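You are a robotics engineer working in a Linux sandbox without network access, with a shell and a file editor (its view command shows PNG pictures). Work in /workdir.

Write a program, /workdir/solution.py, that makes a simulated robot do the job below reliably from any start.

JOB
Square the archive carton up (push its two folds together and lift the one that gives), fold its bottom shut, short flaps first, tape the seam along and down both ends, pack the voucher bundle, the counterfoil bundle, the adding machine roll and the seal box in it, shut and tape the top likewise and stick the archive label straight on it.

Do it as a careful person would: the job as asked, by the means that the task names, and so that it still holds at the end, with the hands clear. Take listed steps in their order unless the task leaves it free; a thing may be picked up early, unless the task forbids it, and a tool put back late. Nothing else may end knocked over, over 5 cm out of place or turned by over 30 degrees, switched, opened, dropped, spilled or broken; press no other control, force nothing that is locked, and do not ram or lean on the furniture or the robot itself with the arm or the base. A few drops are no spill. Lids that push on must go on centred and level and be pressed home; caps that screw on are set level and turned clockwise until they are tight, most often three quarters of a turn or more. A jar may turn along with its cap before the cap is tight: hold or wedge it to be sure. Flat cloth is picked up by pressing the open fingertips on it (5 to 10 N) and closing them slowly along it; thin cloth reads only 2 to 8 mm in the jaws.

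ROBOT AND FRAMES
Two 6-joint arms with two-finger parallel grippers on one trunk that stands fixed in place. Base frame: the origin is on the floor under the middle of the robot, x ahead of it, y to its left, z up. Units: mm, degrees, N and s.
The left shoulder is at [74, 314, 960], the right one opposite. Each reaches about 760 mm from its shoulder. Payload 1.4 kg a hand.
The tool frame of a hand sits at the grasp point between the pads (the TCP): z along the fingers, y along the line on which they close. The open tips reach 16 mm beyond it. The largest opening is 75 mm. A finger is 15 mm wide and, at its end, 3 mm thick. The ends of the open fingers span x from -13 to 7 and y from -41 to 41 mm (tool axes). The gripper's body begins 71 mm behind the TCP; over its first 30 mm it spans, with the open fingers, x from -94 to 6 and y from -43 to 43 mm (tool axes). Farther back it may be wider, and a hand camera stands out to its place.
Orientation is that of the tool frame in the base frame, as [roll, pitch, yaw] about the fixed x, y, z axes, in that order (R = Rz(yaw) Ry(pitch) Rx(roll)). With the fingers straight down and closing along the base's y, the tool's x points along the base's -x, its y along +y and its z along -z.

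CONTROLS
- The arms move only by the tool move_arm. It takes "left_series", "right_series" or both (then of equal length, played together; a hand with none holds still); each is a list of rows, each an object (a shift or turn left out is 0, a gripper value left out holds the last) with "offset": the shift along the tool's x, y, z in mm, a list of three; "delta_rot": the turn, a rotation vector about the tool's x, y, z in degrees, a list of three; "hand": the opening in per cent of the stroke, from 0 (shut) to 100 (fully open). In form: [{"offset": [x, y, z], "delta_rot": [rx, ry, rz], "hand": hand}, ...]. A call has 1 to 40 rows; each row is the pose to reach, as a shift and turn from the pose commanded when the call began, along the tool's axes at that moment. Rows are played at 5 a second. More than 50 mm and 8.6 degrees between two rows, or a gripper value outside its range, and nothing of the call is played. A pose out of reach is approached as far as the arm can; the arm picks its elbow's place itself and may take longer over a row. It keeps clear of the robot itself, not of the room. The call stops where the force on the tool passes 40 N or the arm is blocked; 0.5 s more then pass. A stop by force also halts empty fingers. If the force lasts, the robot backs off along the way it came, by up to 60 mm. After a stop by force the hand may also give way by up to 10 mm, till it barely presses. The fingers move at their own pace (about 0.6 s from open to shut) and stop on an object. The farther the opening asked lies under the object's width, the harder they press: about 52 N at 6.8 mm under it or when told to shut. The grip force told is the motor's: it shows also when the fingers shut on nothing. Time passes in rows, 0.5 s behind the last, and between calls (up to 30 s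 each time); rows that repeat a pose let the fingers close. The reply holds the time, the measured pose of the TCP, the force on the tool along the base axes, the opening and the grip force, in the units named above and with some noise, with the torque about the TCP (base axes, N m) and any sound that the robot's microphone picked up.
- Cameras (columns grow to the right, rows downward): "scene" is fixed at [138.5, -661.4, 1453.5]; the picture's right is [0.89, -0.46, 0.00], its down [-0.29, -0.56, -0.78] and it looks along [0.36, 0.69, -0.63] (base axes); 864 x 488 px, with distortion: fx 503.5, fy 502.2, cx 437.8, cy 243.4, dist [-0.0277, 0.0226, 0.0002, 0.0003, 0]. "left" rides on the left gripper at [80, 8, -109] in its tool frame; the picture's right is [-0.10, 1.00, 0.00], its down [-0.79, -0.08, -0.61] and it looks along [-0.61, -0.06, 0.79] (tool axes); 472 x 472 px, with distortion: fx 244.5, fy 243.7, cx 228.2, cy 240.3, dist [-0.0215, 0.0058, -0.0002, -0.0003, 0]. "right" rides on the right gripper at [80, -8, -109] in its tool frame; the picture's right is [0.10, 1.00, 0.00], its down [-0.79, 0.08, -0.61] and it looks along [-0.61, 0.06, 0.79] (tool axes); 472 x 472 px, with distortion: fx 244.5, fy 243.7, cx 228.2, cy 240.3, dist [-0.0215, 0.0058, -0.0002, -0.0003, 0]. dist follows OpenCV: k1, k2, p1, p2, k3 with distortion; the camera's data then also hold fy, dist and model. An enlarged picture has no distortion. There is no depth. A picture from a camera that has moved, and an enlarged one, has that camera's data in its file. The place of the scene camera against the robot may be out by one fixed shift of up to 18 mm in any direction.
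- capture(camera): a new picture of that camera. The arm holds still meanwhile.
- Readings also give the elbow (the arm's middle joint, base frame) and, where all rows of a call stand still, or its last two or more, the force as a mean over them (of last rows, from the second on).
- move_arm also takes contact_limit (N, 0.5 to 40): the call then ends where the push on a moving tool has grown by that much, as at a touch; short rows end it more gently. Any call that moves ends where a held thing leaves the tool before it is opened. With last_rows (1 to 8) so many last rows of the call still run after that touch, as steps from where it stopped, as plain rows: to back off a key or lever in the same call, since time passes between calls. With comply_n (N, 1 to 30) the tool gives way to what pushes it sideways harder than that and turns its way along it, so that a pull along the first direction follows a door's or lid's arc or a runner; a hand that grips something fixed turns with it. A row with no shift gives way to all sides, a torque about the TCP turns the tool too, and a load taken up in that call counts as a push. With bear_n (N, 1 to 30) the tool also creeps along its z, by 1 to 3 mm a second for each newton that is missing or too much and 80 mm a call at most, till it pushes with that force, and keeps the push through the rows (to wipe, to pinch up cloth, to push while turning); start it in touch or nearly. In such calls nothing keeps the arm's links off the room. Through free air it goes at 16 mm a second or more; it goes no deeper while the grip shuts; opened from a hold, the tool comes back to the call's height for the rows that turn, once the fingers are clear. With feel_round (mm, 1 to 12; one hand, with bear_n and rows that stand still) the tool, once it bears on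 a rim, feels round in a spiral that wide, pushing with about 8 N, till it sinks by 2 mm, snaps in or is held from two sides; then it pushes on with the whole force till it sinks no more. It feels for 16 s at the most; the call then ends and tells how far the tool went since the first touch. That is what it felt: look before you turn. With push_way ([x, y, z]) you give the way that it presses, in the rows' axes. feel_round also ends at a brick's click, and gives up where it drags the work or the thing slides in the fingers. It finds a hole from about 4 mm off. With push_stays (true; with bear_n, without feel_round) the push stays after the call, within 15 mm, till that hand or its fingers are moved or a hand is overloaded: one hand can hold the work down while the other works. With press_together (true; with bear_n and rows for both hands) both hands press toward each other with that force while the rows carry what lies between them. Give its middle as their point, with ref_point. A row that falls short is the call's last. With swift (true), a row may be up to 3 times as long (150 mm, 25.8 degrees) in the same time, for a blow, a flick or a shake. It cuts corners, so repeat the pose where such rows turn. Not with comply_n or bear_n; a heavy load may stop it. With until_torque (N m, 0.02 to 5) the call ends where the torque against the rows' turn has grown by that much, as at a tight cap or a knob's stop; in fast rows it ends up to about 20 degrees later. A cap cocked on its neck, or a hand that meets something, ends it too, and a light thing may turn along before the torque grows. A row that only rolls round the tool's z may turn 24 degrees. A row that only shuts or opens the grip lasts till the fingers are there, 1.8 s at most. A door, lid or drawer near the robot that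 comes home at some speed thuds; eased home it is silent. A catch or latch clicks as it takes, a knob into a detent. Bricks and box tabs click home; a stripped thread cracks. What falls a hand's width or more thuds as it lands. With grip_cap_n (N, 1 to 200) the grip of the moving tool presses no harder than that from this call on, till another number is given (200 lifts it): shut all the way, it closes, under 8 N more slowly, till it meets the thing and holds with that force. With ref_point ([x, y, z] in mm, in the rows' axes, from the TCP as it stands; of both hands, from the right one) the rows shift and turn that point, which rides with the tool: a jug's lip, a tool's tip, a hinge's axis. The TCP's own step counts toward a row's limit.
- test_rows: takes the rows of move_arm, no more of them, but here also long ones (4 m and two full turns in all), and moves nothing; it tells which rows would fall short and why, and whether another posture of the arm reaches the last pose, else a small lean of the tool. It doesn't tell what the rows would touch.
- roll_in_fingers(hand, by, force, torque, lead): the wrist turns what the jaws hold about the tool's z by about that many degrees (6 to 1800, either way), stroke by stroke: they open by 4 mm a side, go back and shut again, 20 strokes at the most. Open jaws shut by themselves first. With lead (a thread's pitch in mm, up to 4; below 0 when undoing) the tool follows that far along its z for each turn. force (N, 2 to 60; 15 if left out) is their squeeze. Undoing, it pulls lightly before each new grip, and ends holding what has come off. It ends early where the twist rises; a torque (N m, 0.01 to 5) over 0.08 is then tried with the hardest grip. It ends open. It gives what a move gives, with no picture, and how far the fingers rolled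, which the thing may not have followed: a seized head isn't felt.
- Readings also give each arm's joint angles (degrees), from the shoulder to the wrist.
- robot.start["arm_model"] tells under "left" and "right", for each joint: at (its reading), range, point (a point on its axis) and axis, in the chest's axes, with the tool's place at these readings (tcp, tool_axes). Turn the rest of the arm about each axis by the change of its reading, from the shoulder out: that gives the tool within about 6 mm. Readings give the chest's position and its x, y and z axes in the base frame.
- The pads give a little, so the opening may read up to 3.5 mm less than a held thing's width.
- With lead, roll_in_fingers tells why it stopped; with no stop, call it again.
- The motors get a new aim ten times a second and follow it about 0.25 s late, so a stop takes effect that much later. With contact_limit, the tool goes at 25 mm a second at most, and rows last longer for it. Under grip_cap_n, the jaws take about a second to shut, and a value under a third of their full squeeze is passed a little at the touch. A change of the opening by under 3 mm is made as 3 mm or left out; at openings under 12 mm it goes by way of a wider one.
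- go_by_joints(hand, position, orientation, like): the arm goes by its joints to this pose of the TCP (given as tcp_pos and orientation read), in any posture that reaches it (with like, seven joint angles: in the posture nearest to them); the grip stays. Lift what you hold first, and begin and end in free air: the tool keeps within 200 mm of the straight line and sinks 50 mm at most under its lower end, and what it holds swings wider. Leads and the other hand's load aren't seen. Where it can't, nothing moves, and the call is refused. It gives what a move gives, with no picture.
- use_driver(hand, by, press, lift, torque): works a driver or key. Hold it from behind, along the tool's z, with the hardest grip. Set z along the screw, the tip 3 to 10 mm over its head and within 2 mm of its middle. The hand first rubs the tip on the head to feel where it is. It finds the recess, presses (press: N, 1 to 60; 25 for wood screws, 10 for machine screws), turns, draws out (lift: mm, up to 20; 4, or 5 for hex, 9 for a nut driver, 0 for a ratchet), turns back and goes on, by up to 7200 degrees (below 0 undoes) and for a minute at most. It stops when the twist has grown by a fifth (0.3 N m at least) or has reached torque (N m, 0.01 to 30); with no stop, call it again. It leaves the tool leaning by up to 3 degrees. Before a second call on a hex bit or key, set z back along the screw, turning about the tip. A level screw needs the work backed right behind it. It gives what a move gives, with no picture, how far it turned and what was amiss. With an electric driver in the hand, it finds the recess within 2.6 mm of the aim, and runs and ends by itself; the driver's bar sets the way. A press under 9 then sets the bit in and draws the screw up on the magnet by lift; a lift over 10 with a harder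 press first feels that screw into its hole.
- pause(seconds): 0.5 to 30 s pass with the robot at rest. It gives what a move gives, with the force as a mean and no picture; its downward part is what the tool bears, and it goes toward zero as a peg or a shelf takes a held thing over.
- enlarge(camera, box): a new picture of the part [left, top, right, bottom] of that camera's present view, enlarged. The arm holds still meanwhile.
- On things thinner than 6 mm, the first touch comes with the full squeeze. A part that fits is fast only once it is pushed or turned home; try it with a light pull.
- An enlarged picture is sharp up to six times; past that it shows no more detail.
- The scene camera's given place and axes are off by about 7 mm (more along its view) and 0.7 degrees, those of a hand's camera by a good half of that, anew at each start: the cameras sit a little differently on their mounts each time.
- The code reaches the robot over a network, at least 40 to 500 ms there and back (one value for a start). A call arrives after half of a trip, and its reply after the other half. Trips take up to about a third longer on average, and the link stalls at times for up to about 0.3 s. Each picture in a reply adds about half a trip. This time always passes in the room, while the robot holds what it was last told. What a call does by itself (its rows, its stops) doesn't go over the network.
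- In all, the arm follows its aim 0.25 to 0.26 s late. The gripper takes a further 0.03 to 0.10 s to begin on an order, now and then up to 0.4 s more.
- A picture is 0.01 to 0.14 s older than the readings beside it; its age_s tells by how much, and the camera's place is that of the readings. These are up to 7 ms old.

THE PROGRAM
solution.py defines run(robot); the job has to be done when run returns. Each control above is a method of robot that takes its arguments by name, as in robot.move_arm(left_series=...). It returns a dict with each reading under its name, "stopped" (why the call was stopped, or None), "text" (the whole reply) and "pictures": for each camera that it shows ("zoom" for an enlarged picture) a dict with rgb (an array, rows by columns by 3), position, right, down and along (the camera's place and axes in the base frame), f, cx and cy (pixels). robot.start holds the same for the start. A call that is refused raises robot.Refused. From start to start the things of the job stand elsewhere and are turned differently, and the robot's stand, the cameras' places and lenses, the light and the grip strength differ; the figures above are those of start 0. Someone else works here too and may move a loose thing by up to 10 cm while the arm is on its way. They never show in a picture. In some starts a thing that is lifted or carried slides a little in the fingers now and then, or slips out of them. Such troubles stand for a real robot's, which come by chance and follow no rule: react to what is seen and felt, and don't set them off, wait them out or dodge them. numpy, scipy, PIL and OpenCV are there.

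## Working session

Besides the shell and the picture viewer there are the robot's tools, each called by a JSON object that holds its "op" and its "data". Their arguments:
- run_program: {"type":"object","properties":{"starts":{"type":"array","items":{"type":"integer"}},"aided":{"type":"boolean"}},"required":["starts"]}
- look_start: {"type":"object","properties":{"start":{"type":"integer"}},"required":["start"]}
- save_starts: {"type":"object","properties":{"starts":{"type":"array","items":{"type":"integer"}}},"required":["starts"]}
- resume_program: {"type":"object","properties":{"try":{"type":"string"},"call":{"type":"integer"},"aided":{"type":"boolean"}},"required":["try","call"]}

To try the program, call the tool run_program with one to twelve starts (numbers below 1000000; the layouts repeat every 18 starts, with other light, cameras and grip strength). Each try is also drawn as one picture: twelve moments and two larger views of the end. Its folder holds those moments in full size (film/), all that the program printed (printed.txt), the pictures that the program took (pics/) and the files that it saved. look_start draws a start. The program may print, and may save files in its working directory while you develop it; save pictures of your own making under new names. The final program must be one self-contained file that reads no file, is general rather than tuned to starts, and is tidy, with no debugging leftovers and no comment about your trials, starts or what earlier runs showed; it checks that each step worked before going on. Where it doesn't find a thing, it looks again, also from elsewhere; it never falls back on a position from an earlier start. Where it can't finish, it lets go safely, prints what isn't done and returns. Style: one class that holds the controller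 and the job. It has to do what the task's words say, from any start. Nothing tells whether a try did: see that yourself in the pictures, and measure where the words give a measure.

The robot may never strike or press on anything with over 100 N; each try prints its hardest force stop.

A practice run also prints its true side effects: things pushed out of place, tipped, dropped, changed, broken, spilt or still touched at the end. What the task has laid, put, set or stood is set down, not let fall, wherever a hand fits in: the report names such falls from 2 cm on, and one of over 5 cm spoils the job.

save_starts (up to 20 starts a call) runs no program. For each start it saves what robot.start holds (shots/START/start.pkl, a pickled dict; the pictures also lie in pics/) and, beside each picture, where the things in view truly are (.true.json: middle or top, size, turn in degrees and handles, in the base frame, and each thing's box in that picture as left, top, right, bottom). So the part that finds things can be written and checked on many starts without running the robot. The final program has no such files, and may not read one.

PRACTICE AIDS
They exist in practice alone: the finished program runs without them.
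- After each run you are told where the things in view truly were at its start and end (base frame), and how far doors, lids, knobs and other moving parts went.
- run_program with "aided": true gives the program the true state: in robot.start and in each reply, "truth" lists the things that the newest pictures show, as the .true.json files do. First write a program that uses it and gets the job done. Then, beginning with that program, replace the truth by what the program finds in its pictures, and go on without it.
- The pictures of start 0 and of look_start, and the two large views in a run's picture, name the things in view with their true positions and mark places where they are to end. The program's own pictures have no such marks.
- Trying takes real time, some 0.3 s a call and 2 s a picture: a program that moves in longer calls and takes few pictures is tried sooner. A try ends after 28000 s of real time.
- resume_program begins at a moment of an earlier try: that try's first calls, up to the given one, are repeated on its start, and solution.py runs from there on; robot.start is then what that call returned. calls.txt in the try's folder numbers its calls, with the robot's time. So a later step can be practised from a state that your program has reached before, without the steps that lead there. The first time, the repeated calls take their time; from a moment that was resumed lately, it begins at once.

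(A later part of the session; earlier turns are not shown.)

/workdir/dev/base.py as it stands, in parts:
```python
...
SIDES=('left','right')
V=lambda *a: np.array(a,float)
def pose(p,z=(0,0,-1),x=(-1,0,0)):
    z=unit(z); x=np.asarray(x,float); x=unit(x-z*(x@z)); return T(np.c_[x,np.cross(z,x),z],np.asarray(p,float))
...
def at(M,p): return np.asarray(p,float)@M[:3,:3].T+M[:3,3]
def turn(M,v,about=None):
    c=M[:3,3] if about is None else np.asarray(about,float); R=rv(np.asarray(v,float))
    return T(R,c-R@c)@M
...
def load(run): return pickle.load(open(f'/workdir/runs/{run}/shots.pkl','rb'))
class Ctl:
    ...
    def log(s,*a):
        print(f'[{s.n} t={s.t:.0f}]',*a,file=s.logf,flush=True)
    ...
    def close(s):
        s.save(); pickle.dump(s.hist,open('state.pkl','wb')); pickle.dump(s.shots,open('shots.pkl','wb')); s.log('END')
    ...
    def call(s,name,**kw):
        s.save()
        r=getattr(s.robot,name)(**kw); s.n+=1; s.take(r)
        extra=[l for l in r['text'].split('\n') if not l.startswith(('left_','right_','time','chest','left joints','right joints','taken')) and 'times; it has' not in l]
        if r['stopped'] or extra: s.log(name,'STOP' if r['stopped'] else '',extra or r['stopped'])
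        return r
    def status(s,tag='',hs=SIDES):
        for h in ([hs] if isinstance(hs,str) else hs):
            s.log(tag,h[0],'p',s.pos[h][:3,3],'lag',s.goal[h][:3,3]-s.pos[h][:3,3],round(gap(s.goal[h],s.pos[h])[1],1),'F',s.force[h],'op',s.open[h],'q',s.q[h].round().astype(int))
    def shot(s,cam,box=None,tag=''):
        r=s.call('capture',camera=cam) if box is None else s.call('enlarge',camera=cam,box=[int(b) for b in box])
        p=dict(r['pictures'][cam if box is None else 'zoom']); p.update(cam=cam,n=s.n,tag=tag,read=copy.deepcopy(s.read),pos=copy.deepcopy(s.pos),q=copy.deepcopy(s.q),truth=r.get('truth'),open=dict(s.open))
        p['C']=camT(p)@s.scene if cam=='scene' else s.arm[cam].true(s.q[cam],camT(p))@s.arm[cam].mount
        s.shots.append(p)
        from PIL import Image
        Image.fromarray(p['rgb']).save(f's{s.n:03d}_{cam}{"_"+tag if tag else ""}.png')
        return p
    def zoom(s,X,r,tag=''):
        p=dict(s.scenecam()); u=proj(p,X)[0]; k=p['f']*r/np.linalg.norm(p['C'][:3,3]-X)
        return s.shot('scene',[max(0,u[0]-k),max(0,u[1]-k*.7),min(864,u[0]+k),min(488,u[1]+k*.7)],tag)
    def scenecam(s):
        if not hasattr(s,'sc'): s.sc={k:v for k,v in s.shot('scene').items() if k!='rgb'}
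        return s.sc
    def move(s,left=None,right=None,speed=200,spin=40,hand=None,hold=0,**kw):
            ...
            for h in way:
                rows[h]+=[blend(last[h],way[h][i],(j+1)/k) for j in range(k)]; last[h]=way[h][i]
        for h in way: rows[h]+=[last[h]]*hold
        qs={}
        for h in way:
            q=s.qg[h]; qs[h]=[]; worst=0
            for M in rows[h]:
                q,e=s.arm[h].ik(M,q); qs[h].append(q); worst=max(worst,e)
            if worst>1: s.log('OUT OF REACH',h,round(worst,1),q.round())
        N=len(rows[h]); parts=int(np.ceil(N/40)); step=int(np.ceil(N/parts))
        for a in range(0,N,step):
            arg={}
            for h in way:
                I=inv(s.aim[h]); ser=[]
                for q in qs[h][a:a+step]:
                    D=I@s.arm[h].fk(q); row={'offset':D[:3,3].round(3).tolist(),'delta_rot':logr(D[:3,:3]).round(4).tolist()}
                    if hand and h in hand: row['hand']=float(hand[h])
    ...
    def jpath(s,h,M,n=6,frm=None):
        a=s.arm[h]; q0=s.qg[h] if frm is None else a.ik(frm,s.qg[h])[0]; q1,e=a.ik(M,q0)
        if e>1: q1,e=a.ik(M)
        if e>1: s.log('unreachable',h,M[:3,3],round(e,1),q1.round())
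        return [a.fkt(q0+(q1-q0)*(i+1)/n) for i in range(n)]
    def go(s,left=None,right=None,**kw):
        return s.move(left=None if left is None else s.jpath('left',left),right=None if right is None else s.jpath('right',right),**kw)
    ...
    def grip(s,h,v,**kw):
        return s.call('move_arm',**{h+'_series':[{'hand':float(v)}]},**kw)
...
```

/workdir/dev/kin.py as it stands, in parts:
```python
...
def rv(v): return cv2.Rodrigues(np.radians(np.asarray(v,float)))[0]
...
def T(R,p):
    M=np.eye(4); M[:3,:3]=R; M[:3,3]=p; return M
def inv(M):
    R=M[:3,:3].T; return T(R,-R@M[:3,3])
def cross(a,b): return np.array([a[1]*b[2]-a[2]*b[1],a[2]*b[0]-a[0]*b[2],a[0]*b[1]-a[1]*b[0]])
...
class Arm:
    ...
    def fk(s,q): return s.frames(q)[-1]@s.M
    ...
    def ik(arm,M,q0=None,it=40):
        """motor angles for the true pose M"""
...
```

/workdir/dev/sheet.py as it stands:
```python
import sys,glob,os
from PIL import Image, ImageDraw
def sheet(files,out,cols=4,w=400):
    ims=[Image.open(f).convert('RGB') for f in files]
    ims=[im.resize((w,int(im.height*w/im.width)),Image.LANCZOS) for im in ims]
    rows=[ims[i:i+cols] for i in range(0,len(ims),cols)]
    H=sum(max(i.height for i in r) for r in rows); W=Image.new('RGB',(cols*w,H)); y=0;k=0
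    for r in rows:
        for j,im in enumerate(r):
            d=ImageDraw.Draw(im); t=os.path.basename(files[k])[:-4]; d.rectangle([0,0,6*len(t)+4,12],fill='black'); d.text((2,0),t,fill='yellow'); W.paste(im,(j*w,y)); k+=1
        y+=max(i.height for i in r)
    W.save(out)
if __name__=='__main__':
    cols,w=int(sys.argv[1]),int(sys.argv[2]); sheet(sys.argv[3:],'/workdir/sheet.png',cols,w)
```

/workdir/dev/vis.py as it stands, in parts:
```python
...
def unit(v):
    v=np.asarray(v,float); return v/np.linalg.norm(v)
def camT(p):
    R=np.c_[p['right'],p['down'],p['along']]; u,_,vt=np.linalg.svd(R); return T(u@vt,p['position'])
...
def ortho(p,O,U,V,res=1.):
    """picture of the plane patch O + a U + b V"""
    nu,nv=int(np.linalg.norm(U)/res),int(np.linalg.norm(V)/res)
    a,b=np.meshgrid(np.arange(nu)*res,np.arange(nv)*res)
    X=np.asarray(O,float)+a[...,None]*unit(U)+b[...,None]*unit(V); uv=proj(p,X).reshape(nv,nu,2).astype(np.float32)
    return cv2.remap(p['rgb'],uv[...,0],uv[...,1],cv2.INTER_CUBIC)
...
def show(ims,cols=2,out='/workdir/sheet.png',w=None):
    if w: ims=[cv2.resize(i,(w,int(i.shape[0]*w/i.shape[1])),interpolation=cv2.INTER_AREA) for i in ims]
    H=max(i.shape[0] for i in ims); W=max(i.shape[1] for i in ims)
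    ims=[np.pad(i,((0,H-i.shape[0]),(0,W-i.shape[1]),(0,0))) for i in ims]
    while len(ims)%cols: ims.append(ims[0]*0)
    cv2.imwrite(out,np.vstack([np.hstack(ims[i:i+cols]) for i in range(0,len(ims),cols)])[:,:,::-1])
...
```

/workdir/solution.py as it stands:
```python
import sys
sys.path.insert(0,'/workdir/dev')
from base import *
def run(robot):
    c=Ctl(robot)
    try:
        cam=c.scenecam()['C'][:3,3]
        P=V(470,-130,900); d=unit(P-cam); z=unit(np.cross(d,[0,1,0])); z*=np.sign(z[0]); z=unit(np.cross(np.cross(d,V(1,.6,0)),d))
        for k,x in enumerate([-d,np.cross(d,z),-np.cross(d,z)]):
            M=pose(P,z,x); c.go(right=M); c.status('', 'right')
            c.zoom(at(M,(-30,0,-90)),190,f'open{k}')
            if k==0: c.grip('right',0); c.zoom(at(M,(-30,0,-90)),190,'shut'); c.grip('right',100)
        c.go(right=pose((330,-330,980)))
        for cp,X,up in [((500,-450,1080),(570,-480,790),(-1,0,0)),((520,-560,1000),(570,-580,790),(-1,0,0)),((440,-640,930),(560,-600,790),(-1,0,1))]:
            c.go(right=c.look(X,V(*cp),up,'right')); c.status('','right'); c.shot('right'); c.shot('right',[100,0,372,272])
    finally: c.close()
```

```bash
cd /workdir/runs/007_start16; cut -c1-260 log.txt; python3 ../../dev/sheet.py 3 560 s00[2-9]*.png s01*png s02*png
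```

```text
[1 t=0] unreachable right [ 470. -130.  900.] 294.6 [  4.  75. 152. -88.  38. 118.]
[2 t=3] move_arm STOP ['stops so far: 1, the hardest at 54 N', 'stopped in row 8 (right hand): the force on the tool passed its limit at 54 N (the readings are from after the stop); the commanded pose is now the measured one']
[2 t=3]  r p [ 379.6 -394.4  861.3] lag [0. 0. 0.] 0.0 F [-1.2  0.1  0.4] op 75.1 q [-21  17 112  40  84  14]
[4 t=5] move_arm  ['stops so far: 1, the hardest at 54 N']
[6 t=7] move_arm  ['stops so far: 1, the hardest at 54 N']
[6 t=7] unreachable right [ 470. -130.  900.] 364.7 [  24.   60.  175.  -88.   79. -108.]
[7 t=9] move_arm STOP ['stops so far: 2, the hardest at 54 N', 'stopped in row 4 (right hand): the force on the tool passed its limit at 53 N (the readings are from after the stop); the commanded pose is now the measured one']
[7 t=9]  r p [ 371.4 -376.6  856.8] lag [0. 0. 0.] 0.0 F [-2.3  0.6  1.8] op 74.8 q [-16  15 116  38  85   3]
[8 t=9] unreachable right [ 470. -130.  900.] 165.7 [  8.  50. 150. -88.  64.  76.]
[9 t=11] move_arm STOP ['stops so far: 3, the hardest at 62 N', 'stopped in row 3 (right hand): the force on the tool passed its limit at 62 N (the readings are from after the stop); the commanded pose is now the measured one']
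[9 t=11]  r p [ 362.3 -378.7  856.9] lag [0. 0. 0.] 0.0 F [0.6 0.5 1. ] op 74.8 q [-15  14 117  39  91  11]
[11 t=14] move_arm  ['stops so far: 3, the hardest at 62 N']
[11 t=14] unreachable right [ 579.  -461.3  970.9] 74.9 [-14.  58.  27.  77.  97. -11.]
[12 t=17] move_arm  ['stops so far: 3, the hardest at 62 N']
[12 t=17]  r p [ 565.2 -453.2  949. ] lag [ -8.8  -1.8 -10.3] 4.5 F [ 1.5 -0.4  0.4] op 74.8 q [-14  54  32  72  95 -10]
[14 t=17] unreachable right [ 598.7 -570.4  890.6] 92.8 [-23.  67.  27.  76.  97. -20.]
[15 t=21] move_arm  ['stops so far: 3, the hardest at 62 N']
[15 t=21]  r p [ 539.5 -533.3  866.5] lag [-18.6  -2.2  -8.1] 4.8 F [ 0.5 -0.3  0.1] op 74.8 q [-23  69  21  76  94 -19]
[17 t=21] unreachable right [ 539.5 -660.6  840.8] 93.1 [-48.  88.   2.  88.  49.  17.]
[18 t=25] move_arm  ['stops so far: 3, the hardest at 62 N']
[18 t=25]  r p [ 495.5 -587.7  825.7] lag [-16.8  -4.4   4.6] 4.2 F [ 1.9 -1.6 -0.8] op 74.8 q [-47  80  22  74  45  18]
[20 t=25] END
```

View /workdir/sheet.png

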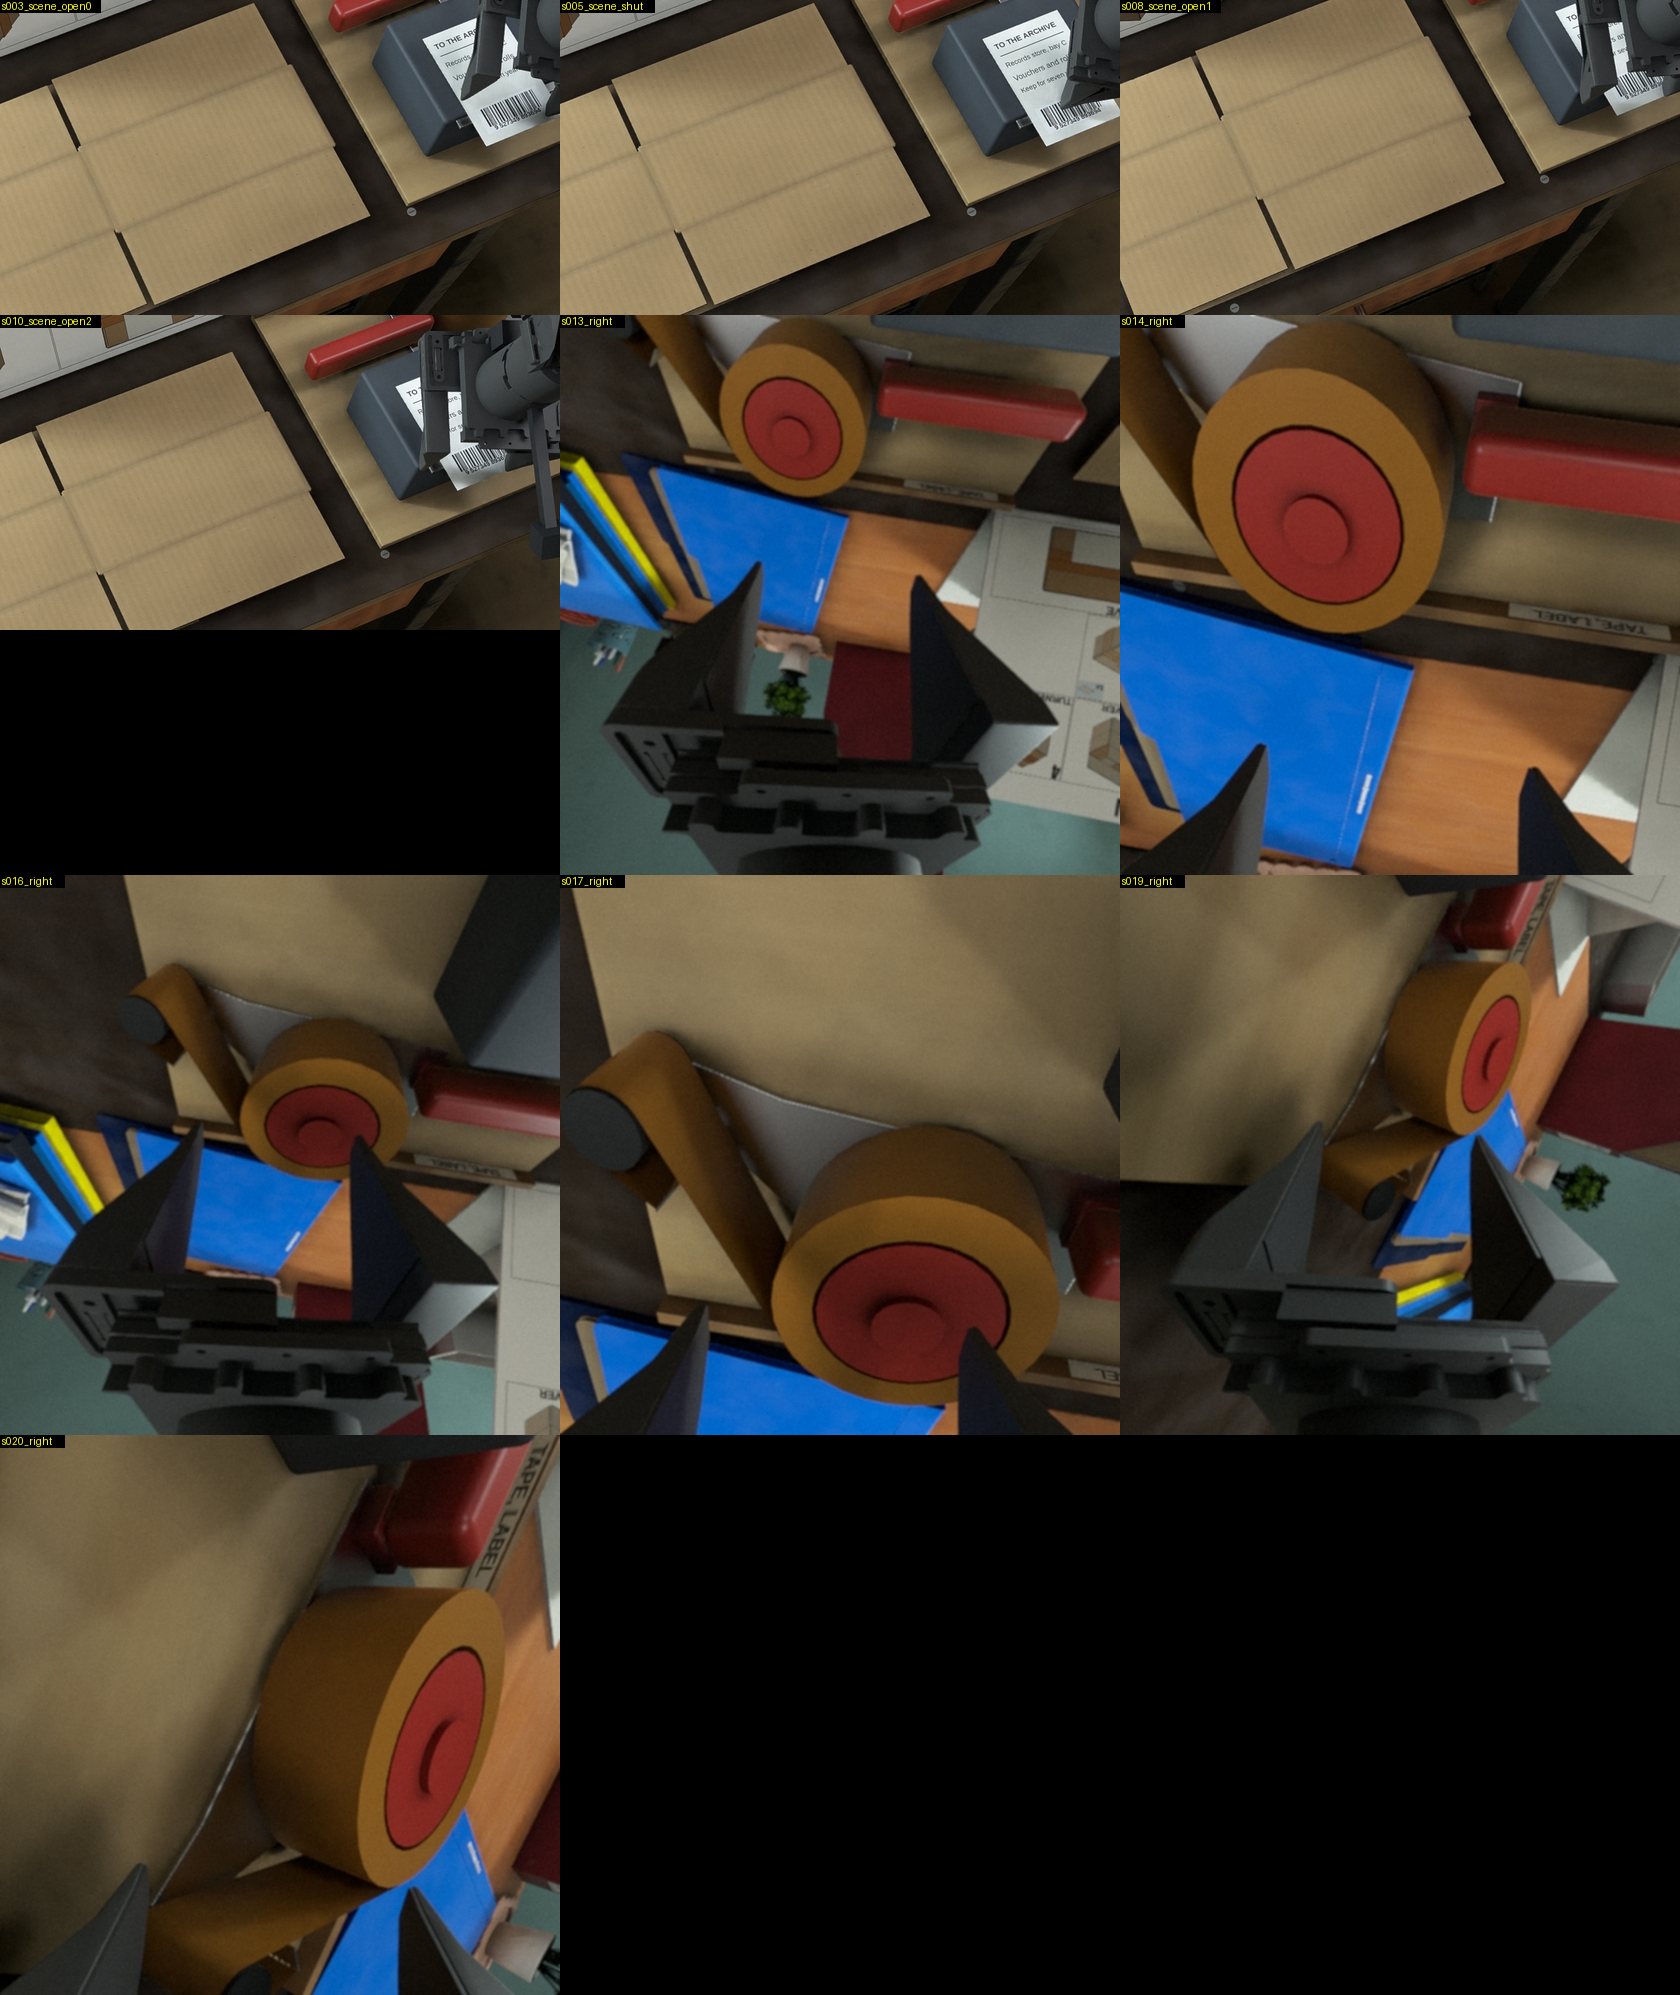

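```bash
cd /workdir/dev; python3 - <<'EOF'
s=open('base.py').read()
s=s.replace("if worst>1: s.log('OUT OF REACH',h,round(worst,1),q.round())","if worst>2: raise RuntimeError(f'out of reach {h} {worst:.1f} {q.round()}')")
s=s.replace("if e>1: s.log('unreachable',h,M[:3,3],round(e,1),q1.round())","if e>1: raise RuntimeError(f'unreachable {h} {M[:3,3]} {e:.1f} {q1.round()}')")
s=s.replace("and 'times; it has' not in l]","and 'times; it has' not in l and not l.startswith('stops so far')]")
s+='''
class Fake:
    """dry run: perfect arms, blank pictures"""
    def __init__(s,start=16,resume=None):
        s.start=pickle.load(open(f'/workdir/shots/{start}/start.pkl','rb')); s.pics=s.start['pictures']; s.arm={h:Arm(s.start,h) for h in SIDES}
        s.q={h:s.arm[h].at.copy() for h in SIDES}; s.op={h:75 for h in SIDES}; s.t=0
        if resume:
            d=pickle.load(open(f'/workdir/runs/{resume[0]}/state.pkl','rb'))[resume[1]]; s.q=dict(d['qg']); s.op=dict(d['open']); s.start=s.rep()
    def rep(s):
        r={'stopped':None,'text':'time','time':s.t,'pictures':{}}
        for h in SIDES:
            M=s.arm[h].fk(s.q[h]); q=s.q[h]
            r.update({h+'_tcp_pos':M[:3,3],h+'_orientation':Rot.from_matrix(M[:3,:3]).as_euler('xyz',degrees=True),h+'_joint angles':np.insert(q,2,0),h+'_wrist_force':[0,0,0],h+'_wrist_torque':[0,0,0],h+'_opening':s.op[h],h+'_finger_force':0})
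        return r
    def move_arm(s,**kw):
        for h in SIDES:
            if h+'_series' in kw:
                a=s.arm[h]; M0=a.fk(s.q[h]); a.bend=lambda q:np.zeros(6)
                for row in kw[h+'_series']:
                    s.q[h]=a.ik(M0@T(rv(row.get('delta_rot',[0,0,0])),row.get('offset',[0,0,0])),s.q[h])[0]; s.op[h]=row.get('hand',s.op[h]/.75)*.75
                n=len(kw[h+'_series'])
        s.t+=n/5+.8
        return s.rep()
    def pause(s,**k): return s.rep()
    def capture(s,camera): return {'stopped':None,'text':'taken','pictures':{camera:s.pics[camera]}}
    def enlarge(s,camera,box): return {'stopped':None,'text':'taken','pictures':{'zoom':s.pics[camera]}}
'''
open('base.py','w').write(s)
EOF
cat > dry.py <<'EOF'
import sys,os,importlib.util
os.makedirs('/tmp/dry',exist_ok=True); os.chdir('/tmp/dry'); sys.path.insert(0,'/workdir/dev')
from base import *
sp=importlib.util.spec_from_file_location('sol','/workdir/solution.py'); m=importlib.util.module_from_spec(sp); sp.loader.exec_module(m)
try: m.run(Fake(16,getattr(m,'RES',None)))
finally:
    if len(sys.argv)>1: print(open('log.txt').read())
print('dry ok')
EOF
python3 - <<'EOF'
from base import *
st=pickle.load(open('/workdir/shots/16/start.pkl','rb')); a=Arm(st,'right')
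print(a.pt,a.at)
print('pitch range (0 down, 90 outward), j6=0;  cols r=',list(range(200,720,50)))
for z in range(760,1130,40):
    row=[]
    for r in range(200,720,50):
        ok=[]; q=None
        for p in range(-40,131,5):
            M=turn(pose((60+r,-300,z)),(0,-p,0)); q1,e=a.ik(M,q,25)
            if e>.5 and q is not None and not ok: q1,e=a.ik(M,None,25)
            if e<.5: ok.append(p); q=q1
            elif ok: break
        row.append('%4d..%-4d'%(min(ok),max(ok)) if ok else '    --    ')
    print(z,''.join(row))
EOF
```

```text
[[  60.1 -299.9  919.1]
 [  77.9 -309.   960. ]
 [  98.2 -319.5 1223. ]
 [ 322.4 -435.  1216.9]
 [ 357.9 -453.4 1143.1]
 [ 322.9 -435.7 1107.6]] [-27.3   5.  100.2  74.4  90.6 -27.1]
pitch range (0 down, 90 outward), j6=0;  cols r= [200, 250, 300, 350, 400, 450, 500, 550, 600, 650, 700]
760  -40..30   -40..45   -40..55   -30..60   -20..65   -10..70     5..75    15..85    30..90    40..100   55..115 
800  -40..35   -40..45   -35..60   -25..65   -15..70    -5..75     5..80    20..85    30..95    40..100   55..120 
840  -40..45   -40..50   -30..60   -20..70   -15..75    -5..80    10..85    20..90    30..95    45..105   55..125 
880  -40..55   -35..60   -25..65   -20..80   -10..80     0..85    10..90    20..95    35..100   45..105   60..120 
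920  -35..65   -25..70   -20..75   -10..85    -5..85     5..90    15..90    25..95    35..100   50..110   60..120 
960  -20..70   -15..80   -10..80    -5..90     0..90    10..95    20..95    30..100   40..105   50..110   65..125 
1000  -10..75    -5..90    -5..90     0..100   10..100   15..100   25..100   35..105   45..110   55..115   65..130 
1040    5..80     5..100    5..100   10..105   15..105   20..105   30..105   40..110   50..115   60..120   70..130 
1080   15..90    15..105   15..110   15..110   20..110   25..110   35..110   45..115   55..120   65..125   75..130 
1120   25..95    25..115   25..120   25..120   30..115   35..115   45..115   50..120   60..125   70..130   80..130 
```

```bash
cd /workdir; ls dev runs
cat > solution.py <<'EOF'
import sys
sys.path.insert(0,'/workdir/dev')
from base import *
def run(robot):
    c=Ctl(robot)
    try:
        cam=c.scenecam()['C'][:3,3]
        c.go(right=pose((330,-330,990)))
        P=V(430,-110,1060); d=unit(P-cam); z=unit(np.cross(np.cross(d,V(1,.7,0)),d))
        for k,x in enumerate([-d,np.cross(d,z),-np.cross(d,z)]):
            M=pose(P,z,x); c.go(right=M); c.status('', 'right')
            c.zoom(at(M,(-30,0,-90)),190,f'open{k}')
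            if k==0: c.grip('right',0); c.zoom(at(M,(-30,0,-90)),190,'shut'); c.grip('right',100)
        c.go(right=pose((330,-330,990)))
        c.zoom(V(559,-520,790),150,'gun')
        for p,v in [((520,-560,900),(0,-20,0)),((500,-620,880),(0,-30,0)),((540,-400,920),(0,-25,0))]:
            c.go(right=turn(pose(p),v)); c.status('','right'); c.shot('right'); c.shot('right',[100,0,372,272])
    finally: c.close()
EOF
python3 dev/dry.py 2>&1 | tail -3
```

```text
dev:
__pycache__
ba.py
ba2.py
base.py
cal.py
cal16.pkl
cal2.py
cal3.py
cal_16.pkl
dry.py
kin.py
sfm.py
sheet.py
true16.pkl
vis.py

runs:
002_start0
003_start16
004_start16
004_start3
005_start16
006_start16
007_start16
    if e>1: raise RuntimeError(f'unreachable {h} {M[:3,3]} {e:.1f} {q1.round()}')
            ^^^^^^^^^^^^^^^^^^^^^^^^^^^^^^^^^^^^^^^^^^^^^^^^^^^^^^^^^^^^^^^^^^^^^
RuntimeError: unreachable right [ 430. -110. 1060.] 155.7 [ 14.  21. 152. -88.  64. 118.]
```

```bash
cd /workdir
sed -i 's/enumerate(\[-d,np.cross(d,z),-np.cross(d,z)\])/enumerate([d,np.cross(d,z),-np.cross(d,z)])/; s/P=V(430,-110,1060)/P=V(470,-130,1060)/; s/V(1,.7,0)/V(1,.5,-.2)/' solution.py; python3 dev/dry.py v 2>&1 | tail -9
```

```text
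[3 t=6]  r p [ 470.2 -129.9 1059.9] lag [-0.2 -0.1 -0.1] 0.0 F [0 0 0] op 75.0 q [ 18   1 147 -70  71 -20]
[8 t=12]  r p [ 470.4 -129.9 1059.6] lag [-0.2 -0.1 -0.1] 0.0 F [0 0 0] op 75.0 q [  22   16  150  -88   75 -111]
[10 t=17]  r p [ 470.2 -129.9 1060.1] lag [-0.2 -0.1 -0.1] 0.0 F [0 0 0] op 75.0 q [  7  10 142 -76  61  72]
[14 t=25]  r p [ 520.  -560.   900.1] lag [-0.  -0.  -0.2] 0.0 F [0 0 0] op 75.0 q [-30  57  38  68  81 -25]
[17 t=27]  r p [ 500.  -620.   880.2] lag [-0.  -0.  -0.2] 0.0 F [0 0 0] op 75.0 q [-39  50  56  50  73 -31]
[20 t=29]  r p [ 540.1 -400.   920.1] lag [-0.1 -0.  -0.1] 0.0 F [0 0 0] op 75.0 q [-12  36  71  49  86  -7]
[22 t=29] END

dry ok
```

{"op": "run_program", "data": {"starts": [16]}}

```text
start 16: the program ran to its end; ended at 39 s after 22 calls; force stops 0; side effects: none; picture: runs/008_start16/film.png
truly, at the start (base frame, mm): archive carton middle [480.0, -10.0, 752.0], turned -90.0 degrees; voucher bundle middle [394.0, 282.0, 776.0], turned -99.0 degrees; archive carton inside top [440.0, -10.0, 828.0], turned -90.0 degrees; counterfoil bundle middle [590.0, 251.0, 774.0], turned -99.0 degrees; adding machine roll middle [499.0, 310.0, 781.0], turned -99.0 degrees; seal box middle [485.0, 223.0, 777.0], turned -99.0 degrees; archive label middle [413.0, -400.0, 837.0], turned -90.0 degrees; label feeder middle [439.0, -400.0, 799.0], turned -90.0 degrees; tape board middle [495.0, -470.0, 764.0], turned -90.0 degrees; red tape gun middle [559.0, -472.0, 791.0], turned -90.0 degrees; archive carton right bottom flap middle [400.0, -195.0, 754.0], turned to -0.0 degrees (shut 90.0, open 0.0); archive carton back bottom flap middle [396.0, -160.0, 761.0], turned to 0.0 degrees (shut 90.0, open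 0.0); goods board middle [495.0, 266.0, 764.0], turned -99.0 degrees; archive carton back wall middle [480.0, -160.0, 761.0], turned to 178.0 degrees (shut 90.0, open 0.0)
truly, at the end (base frame, mm): archive carton middle [480.0, -10.0, 752.0], turned -90.0 degrees; voucher bundle middle [394.0, 282.0, 776.0], turned -99.0 degrees; archive carton inside top [440.0, -10.0, 828.0], turned -90.0 degrees; counterfoil bundle middle [590.0, 251.0, 774.0], turned -99.0 degrees; adding machine roll middle [499.0, 310.0, 781.0], turned -99.0 degrees; seal box middle [485.0, 223.0, 777.0], turned -99.0 degrees; archive label middle [413.0, -400.0, 837.0], turned -90.0 degrees; label feeder middle [439.0, -400.0, 799.0], turned -90.0 degrees; red tape gun middle [559.0, -472.0, 791.0], turned -90.0 degrees; tape board middle [495.0, -470.0, 764.0], turned -90.0 degrees; archive carton right top flap middle [560.0, -195.0, 754.0], turned to -0.0 degrees (shut 90.0, open 0.0); archive carton right wall middle [480.0, -195.0, 754.0], turned to 2.0 degrees (shut 90.0, open 0.0); archive carton back top flap middle [564.0, -160.0, 761.0], turned to 0.0 degrees (shut 90.0, open 0.0); archive carton back wall middle [480.0, -160.0, 761.0], turned to 178.0 degrees (shut 90.0, open 0.0); archive carton back bottom flap middle [396.0, -160.0, 761.0], turned to 0.0 degrees (shut 90.0, open 0.0); carton leaflet middle [745.0, -100.0, 883.0], turned -90.0 degrees
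truly, parts that move: archive carton right bottom flap turns from 90 (shut) to 0 (open) degrees: -0 at the start, -0 to -0 on the way, -0 at the end; archive carton back bottom flap turns from 90 (shut) to 0 (open) degrees: 0 at the start, 0 to 0 on the way, 0 at the end; archive carton back wall turns from 90 (shut) to 0 (open) degrees: 178 at the start, 178 to 178 on the way, 178 at the end; archive carton back top flap turns from 90 (shut) to 0 (open) degrees: 0 at the start, 0 to 0 on the way, 0 at the end; archive carton front bottom flap turns from 90 (shut) to 0 (open) degrees: 0 at the start, 0 to 0 on the way, 0 at the end; archive carton left wall turns from 90 (shut) to 0 (open) degrees: 2 at the start, 2 to 2 on the way, 2 at the end; archive carton left bottom flap turns from 90 (shut) to 0 (open) degrees: 0 at the start, 0 to 0 on the way, 0 at the end; archive carton front top flap turns from 90 (shut) to 0 (open) degrees: 0 at the start, 0 to 0 on the way, 0 at the end
```

```bash
cd /workdir/runs/008_start16; cut -c1-200 log.txt; python3 ../../dev/sheet.py 2 800 s*open*.png s*shut.png
```

```text
[3 t=7]  r p [ 469.6 -131.  1060.2] lag [ 0.5  1.  -0.4] 0.5 F [ 0.9  1.2 -0.8] op 75.1 q [ 18   0 148 -70  72 -20]
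[8 t=15]  r p [ 470.3 -129.8 1061.2] lag [-0.2 -0.1 -1.6] 0.2 F [-0.6  0.4  1.3] op 74.8 q [  22   16  150  -87   75 -111]
[10 t=21]  r p [ 469.7 -129.4 1058. ] lag [ 0.3 -0.6  2. ] 0.2 F [-1.4  0.5 -1.5] op 74.8 q [  8  11 143 -76  61  72]
[14 t=31]  r p [ 517.1 -559.6  900.8] lag [ 2.9 -0.4 -0.9] 0.3 F [ 0.9 -0.9  1.5] op 74.8 q [-30  56  40  68  82 -25]
[17 t=34]  r p [ 500.3 -619.   876.6] lag [-0.3 -1.   3.4] 0.3 F [ 3.9 -3.2  0.2] op 74.8 q [-38  51  56  49  73 -31]
[20 t=37]  r p [ 539.7 -400.7  919. ] lag [0.3 0.7 1. ] 0.4 F [ 3.1 -1.2  0.9] op 74.8 q [-12  36  71  49  86  -8]
[22 t=37] END
```

View /workdir/sheet.png

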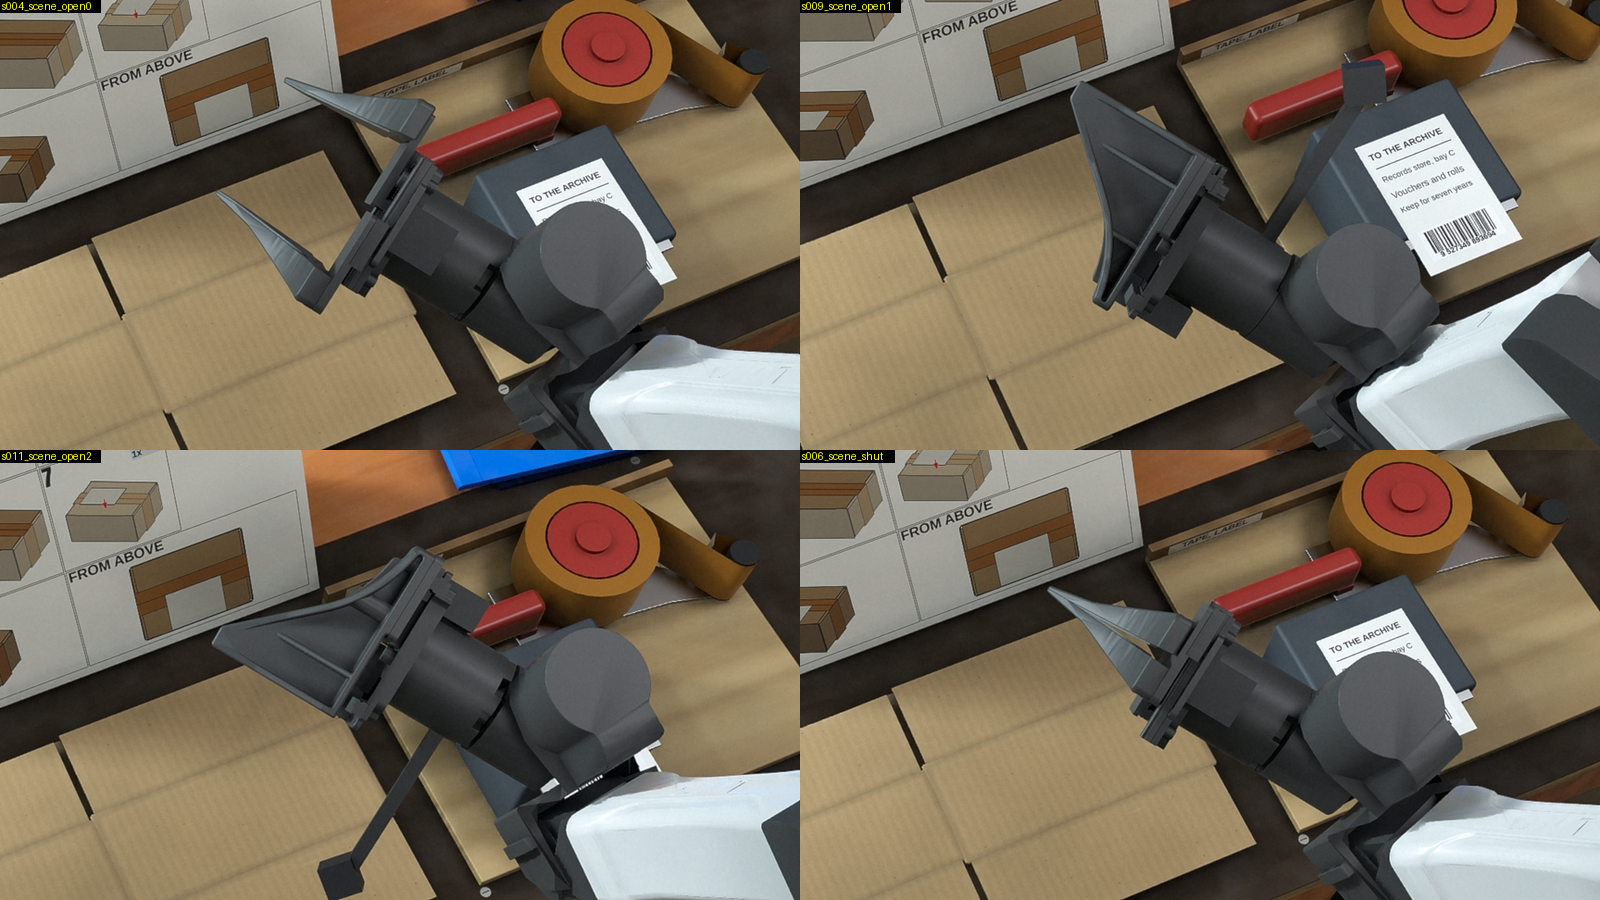

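```bash
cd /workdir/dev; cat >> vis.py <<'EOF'
def grid(p,M,u,v,w,ur,vr,res=.4,step=20):
    """ortho picture in frame M: axes u, v (indices), third coordinate w; with a labelled grid"""
    k=3-u-v; O=np.zeros(3); O[u]=ur[0]; O[v]=vr[0]; O[k]=w
    im=ortho(p,M[:3,:3]@O+M[:3,3],M[:3,u]*(ur[1]-ur[0]),M[:3,v]*(vr[1]-vr[0]),res)
    im=(255*(im/255.)**.7).astype(np.uint8); ov=im.copy()
    su,sv=np.sign(ur[1]-ur[0]),np.sign(vr[1]-vr[0])
    for a in range(-1000,1300,step):
        x=int((a-ur[0])*su/res); y=int((a-vr[0])*sv/res)
        cv2.line(ov,(x,0),(x,9999),(0,255,255),1); cv2.line(ov,(0,y),(9999,y),(0,255,255),1)
    im=cv2.addWeighted(im,.75,ov,.25,0)
    for a in range(-1000,1300,step):
        x=int((a-ur[0])*su/res); y=int((a-vr[0])*sv/res)
        cv2.putText(im,str(a),(x+2,11),0,.38,(255,255,0),1); cv2.putText(im,str(a),(0,y-2),0,.38,(255,255,0),1)
    return im
EOF
python3 - <<'EOF'
from base import *
S={s['n']:s for s in load('008_start16')}
ims=[grid(S[4],S[4]['pos']['right'],2,1,-40,(40,-240),(-100,100),.45),grid(S[6],S[6]['pos']['right'],2,1,-40,(40,-240),(-100,100),.45),grid(S[11],S[11]['pos']['right'],2,0,np.sign(at(inv(S[11]['pos']['right']),S[11]['C'][:3,3])[1])*35,(40,-240),(-130,110),.45),
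grid(S[13],np.eye(4),1,0,817,(-300,-640),(640,480),.55)]
show(ims)
print(load('008_start16')[0].keys())
EOF
```

```text
dict_keys(['position', 'right', 'down', 'along', 'f', 'cx', 'cy', 'fy', 'dist', 'model', 'age_s', 'rgb', 'cam', 'n', 'tag', 'read', 'pos', 'q', 'truth', 'open', 'C'])
```

View /workdir/sheet.png

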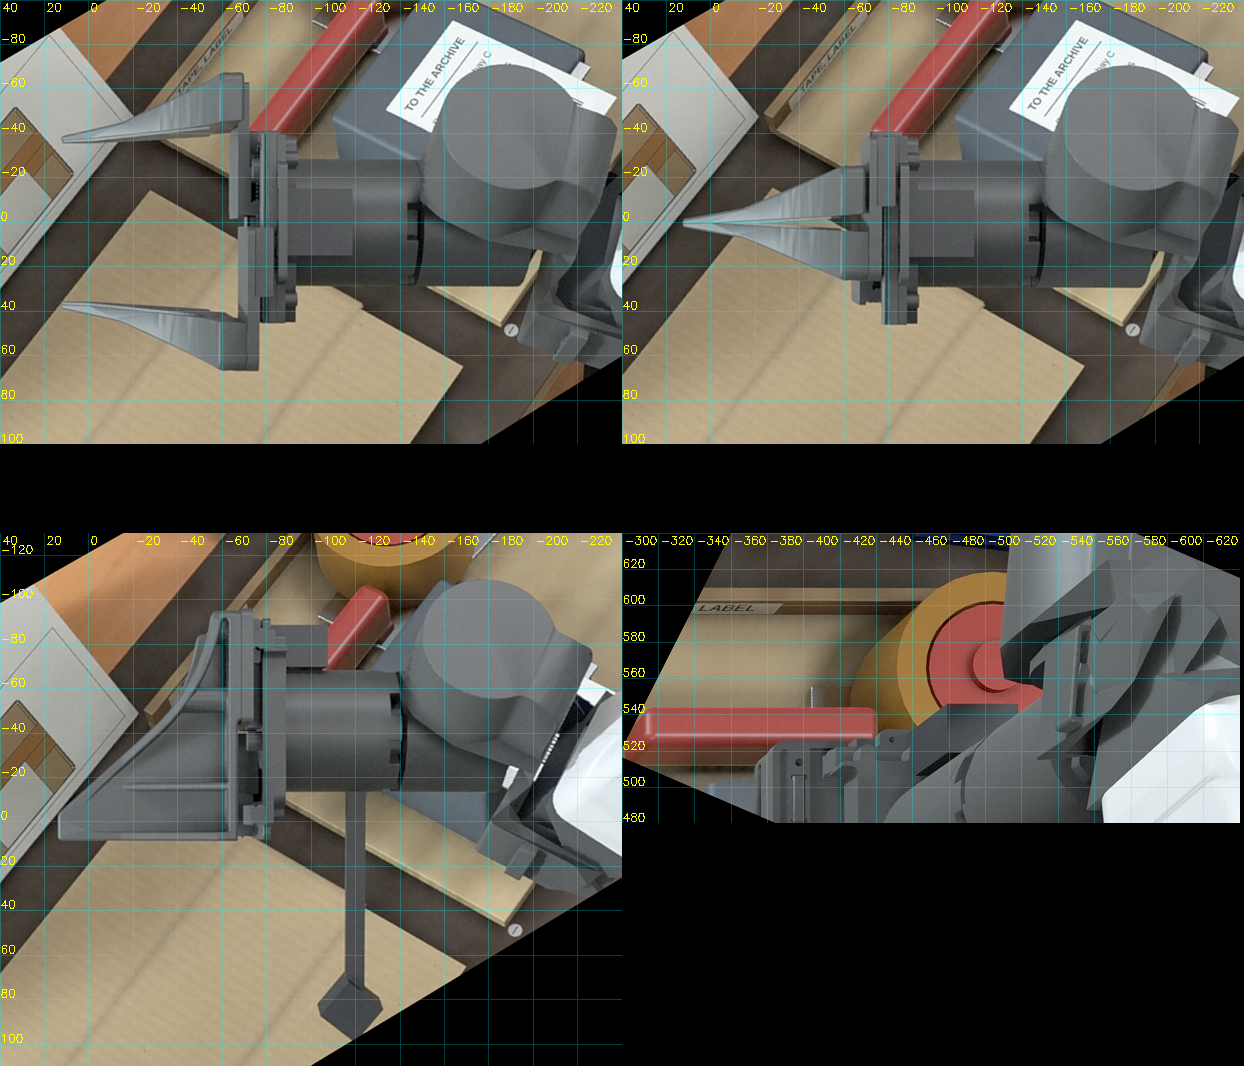

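```bash
cd /workdir/dev
python3 - <<'EOF'
from base import *
import json
from PIL import Image
cal=pickle.load(open('cal_16.pkl','rb'))
p=json.load(open('../runs/004_start16/pics/002_zoom.json')); p['rgb']=np.array(Image.open('../runs/004_start16/pics/002_zoom.png').convert('RGB')); p['C']=camT(p)@cal['scene']
S={s['n']:s for s in load('008_start16')}
I=np.eye(4)
ims=[grid(p,I,1,0,817,(-300,-640),(640,480),.45),grid(p,I,1,0,764,(-300,-640),(640,480),.45),grid(S[16],I,1,0,817,(-300,-640),(640,480),.45),grid(S[22],I,1,0,808,(-300,-640),(640,480),.45),cv2.resize(S[19]['rgb'],None,fx=1.6,fy=1.6)[:355],cv2.resize(S[16]['rgb'],None,fx=1.6,fy=1.6)[:355]]
show(ims)
EOF
```

```text
(no output)
```

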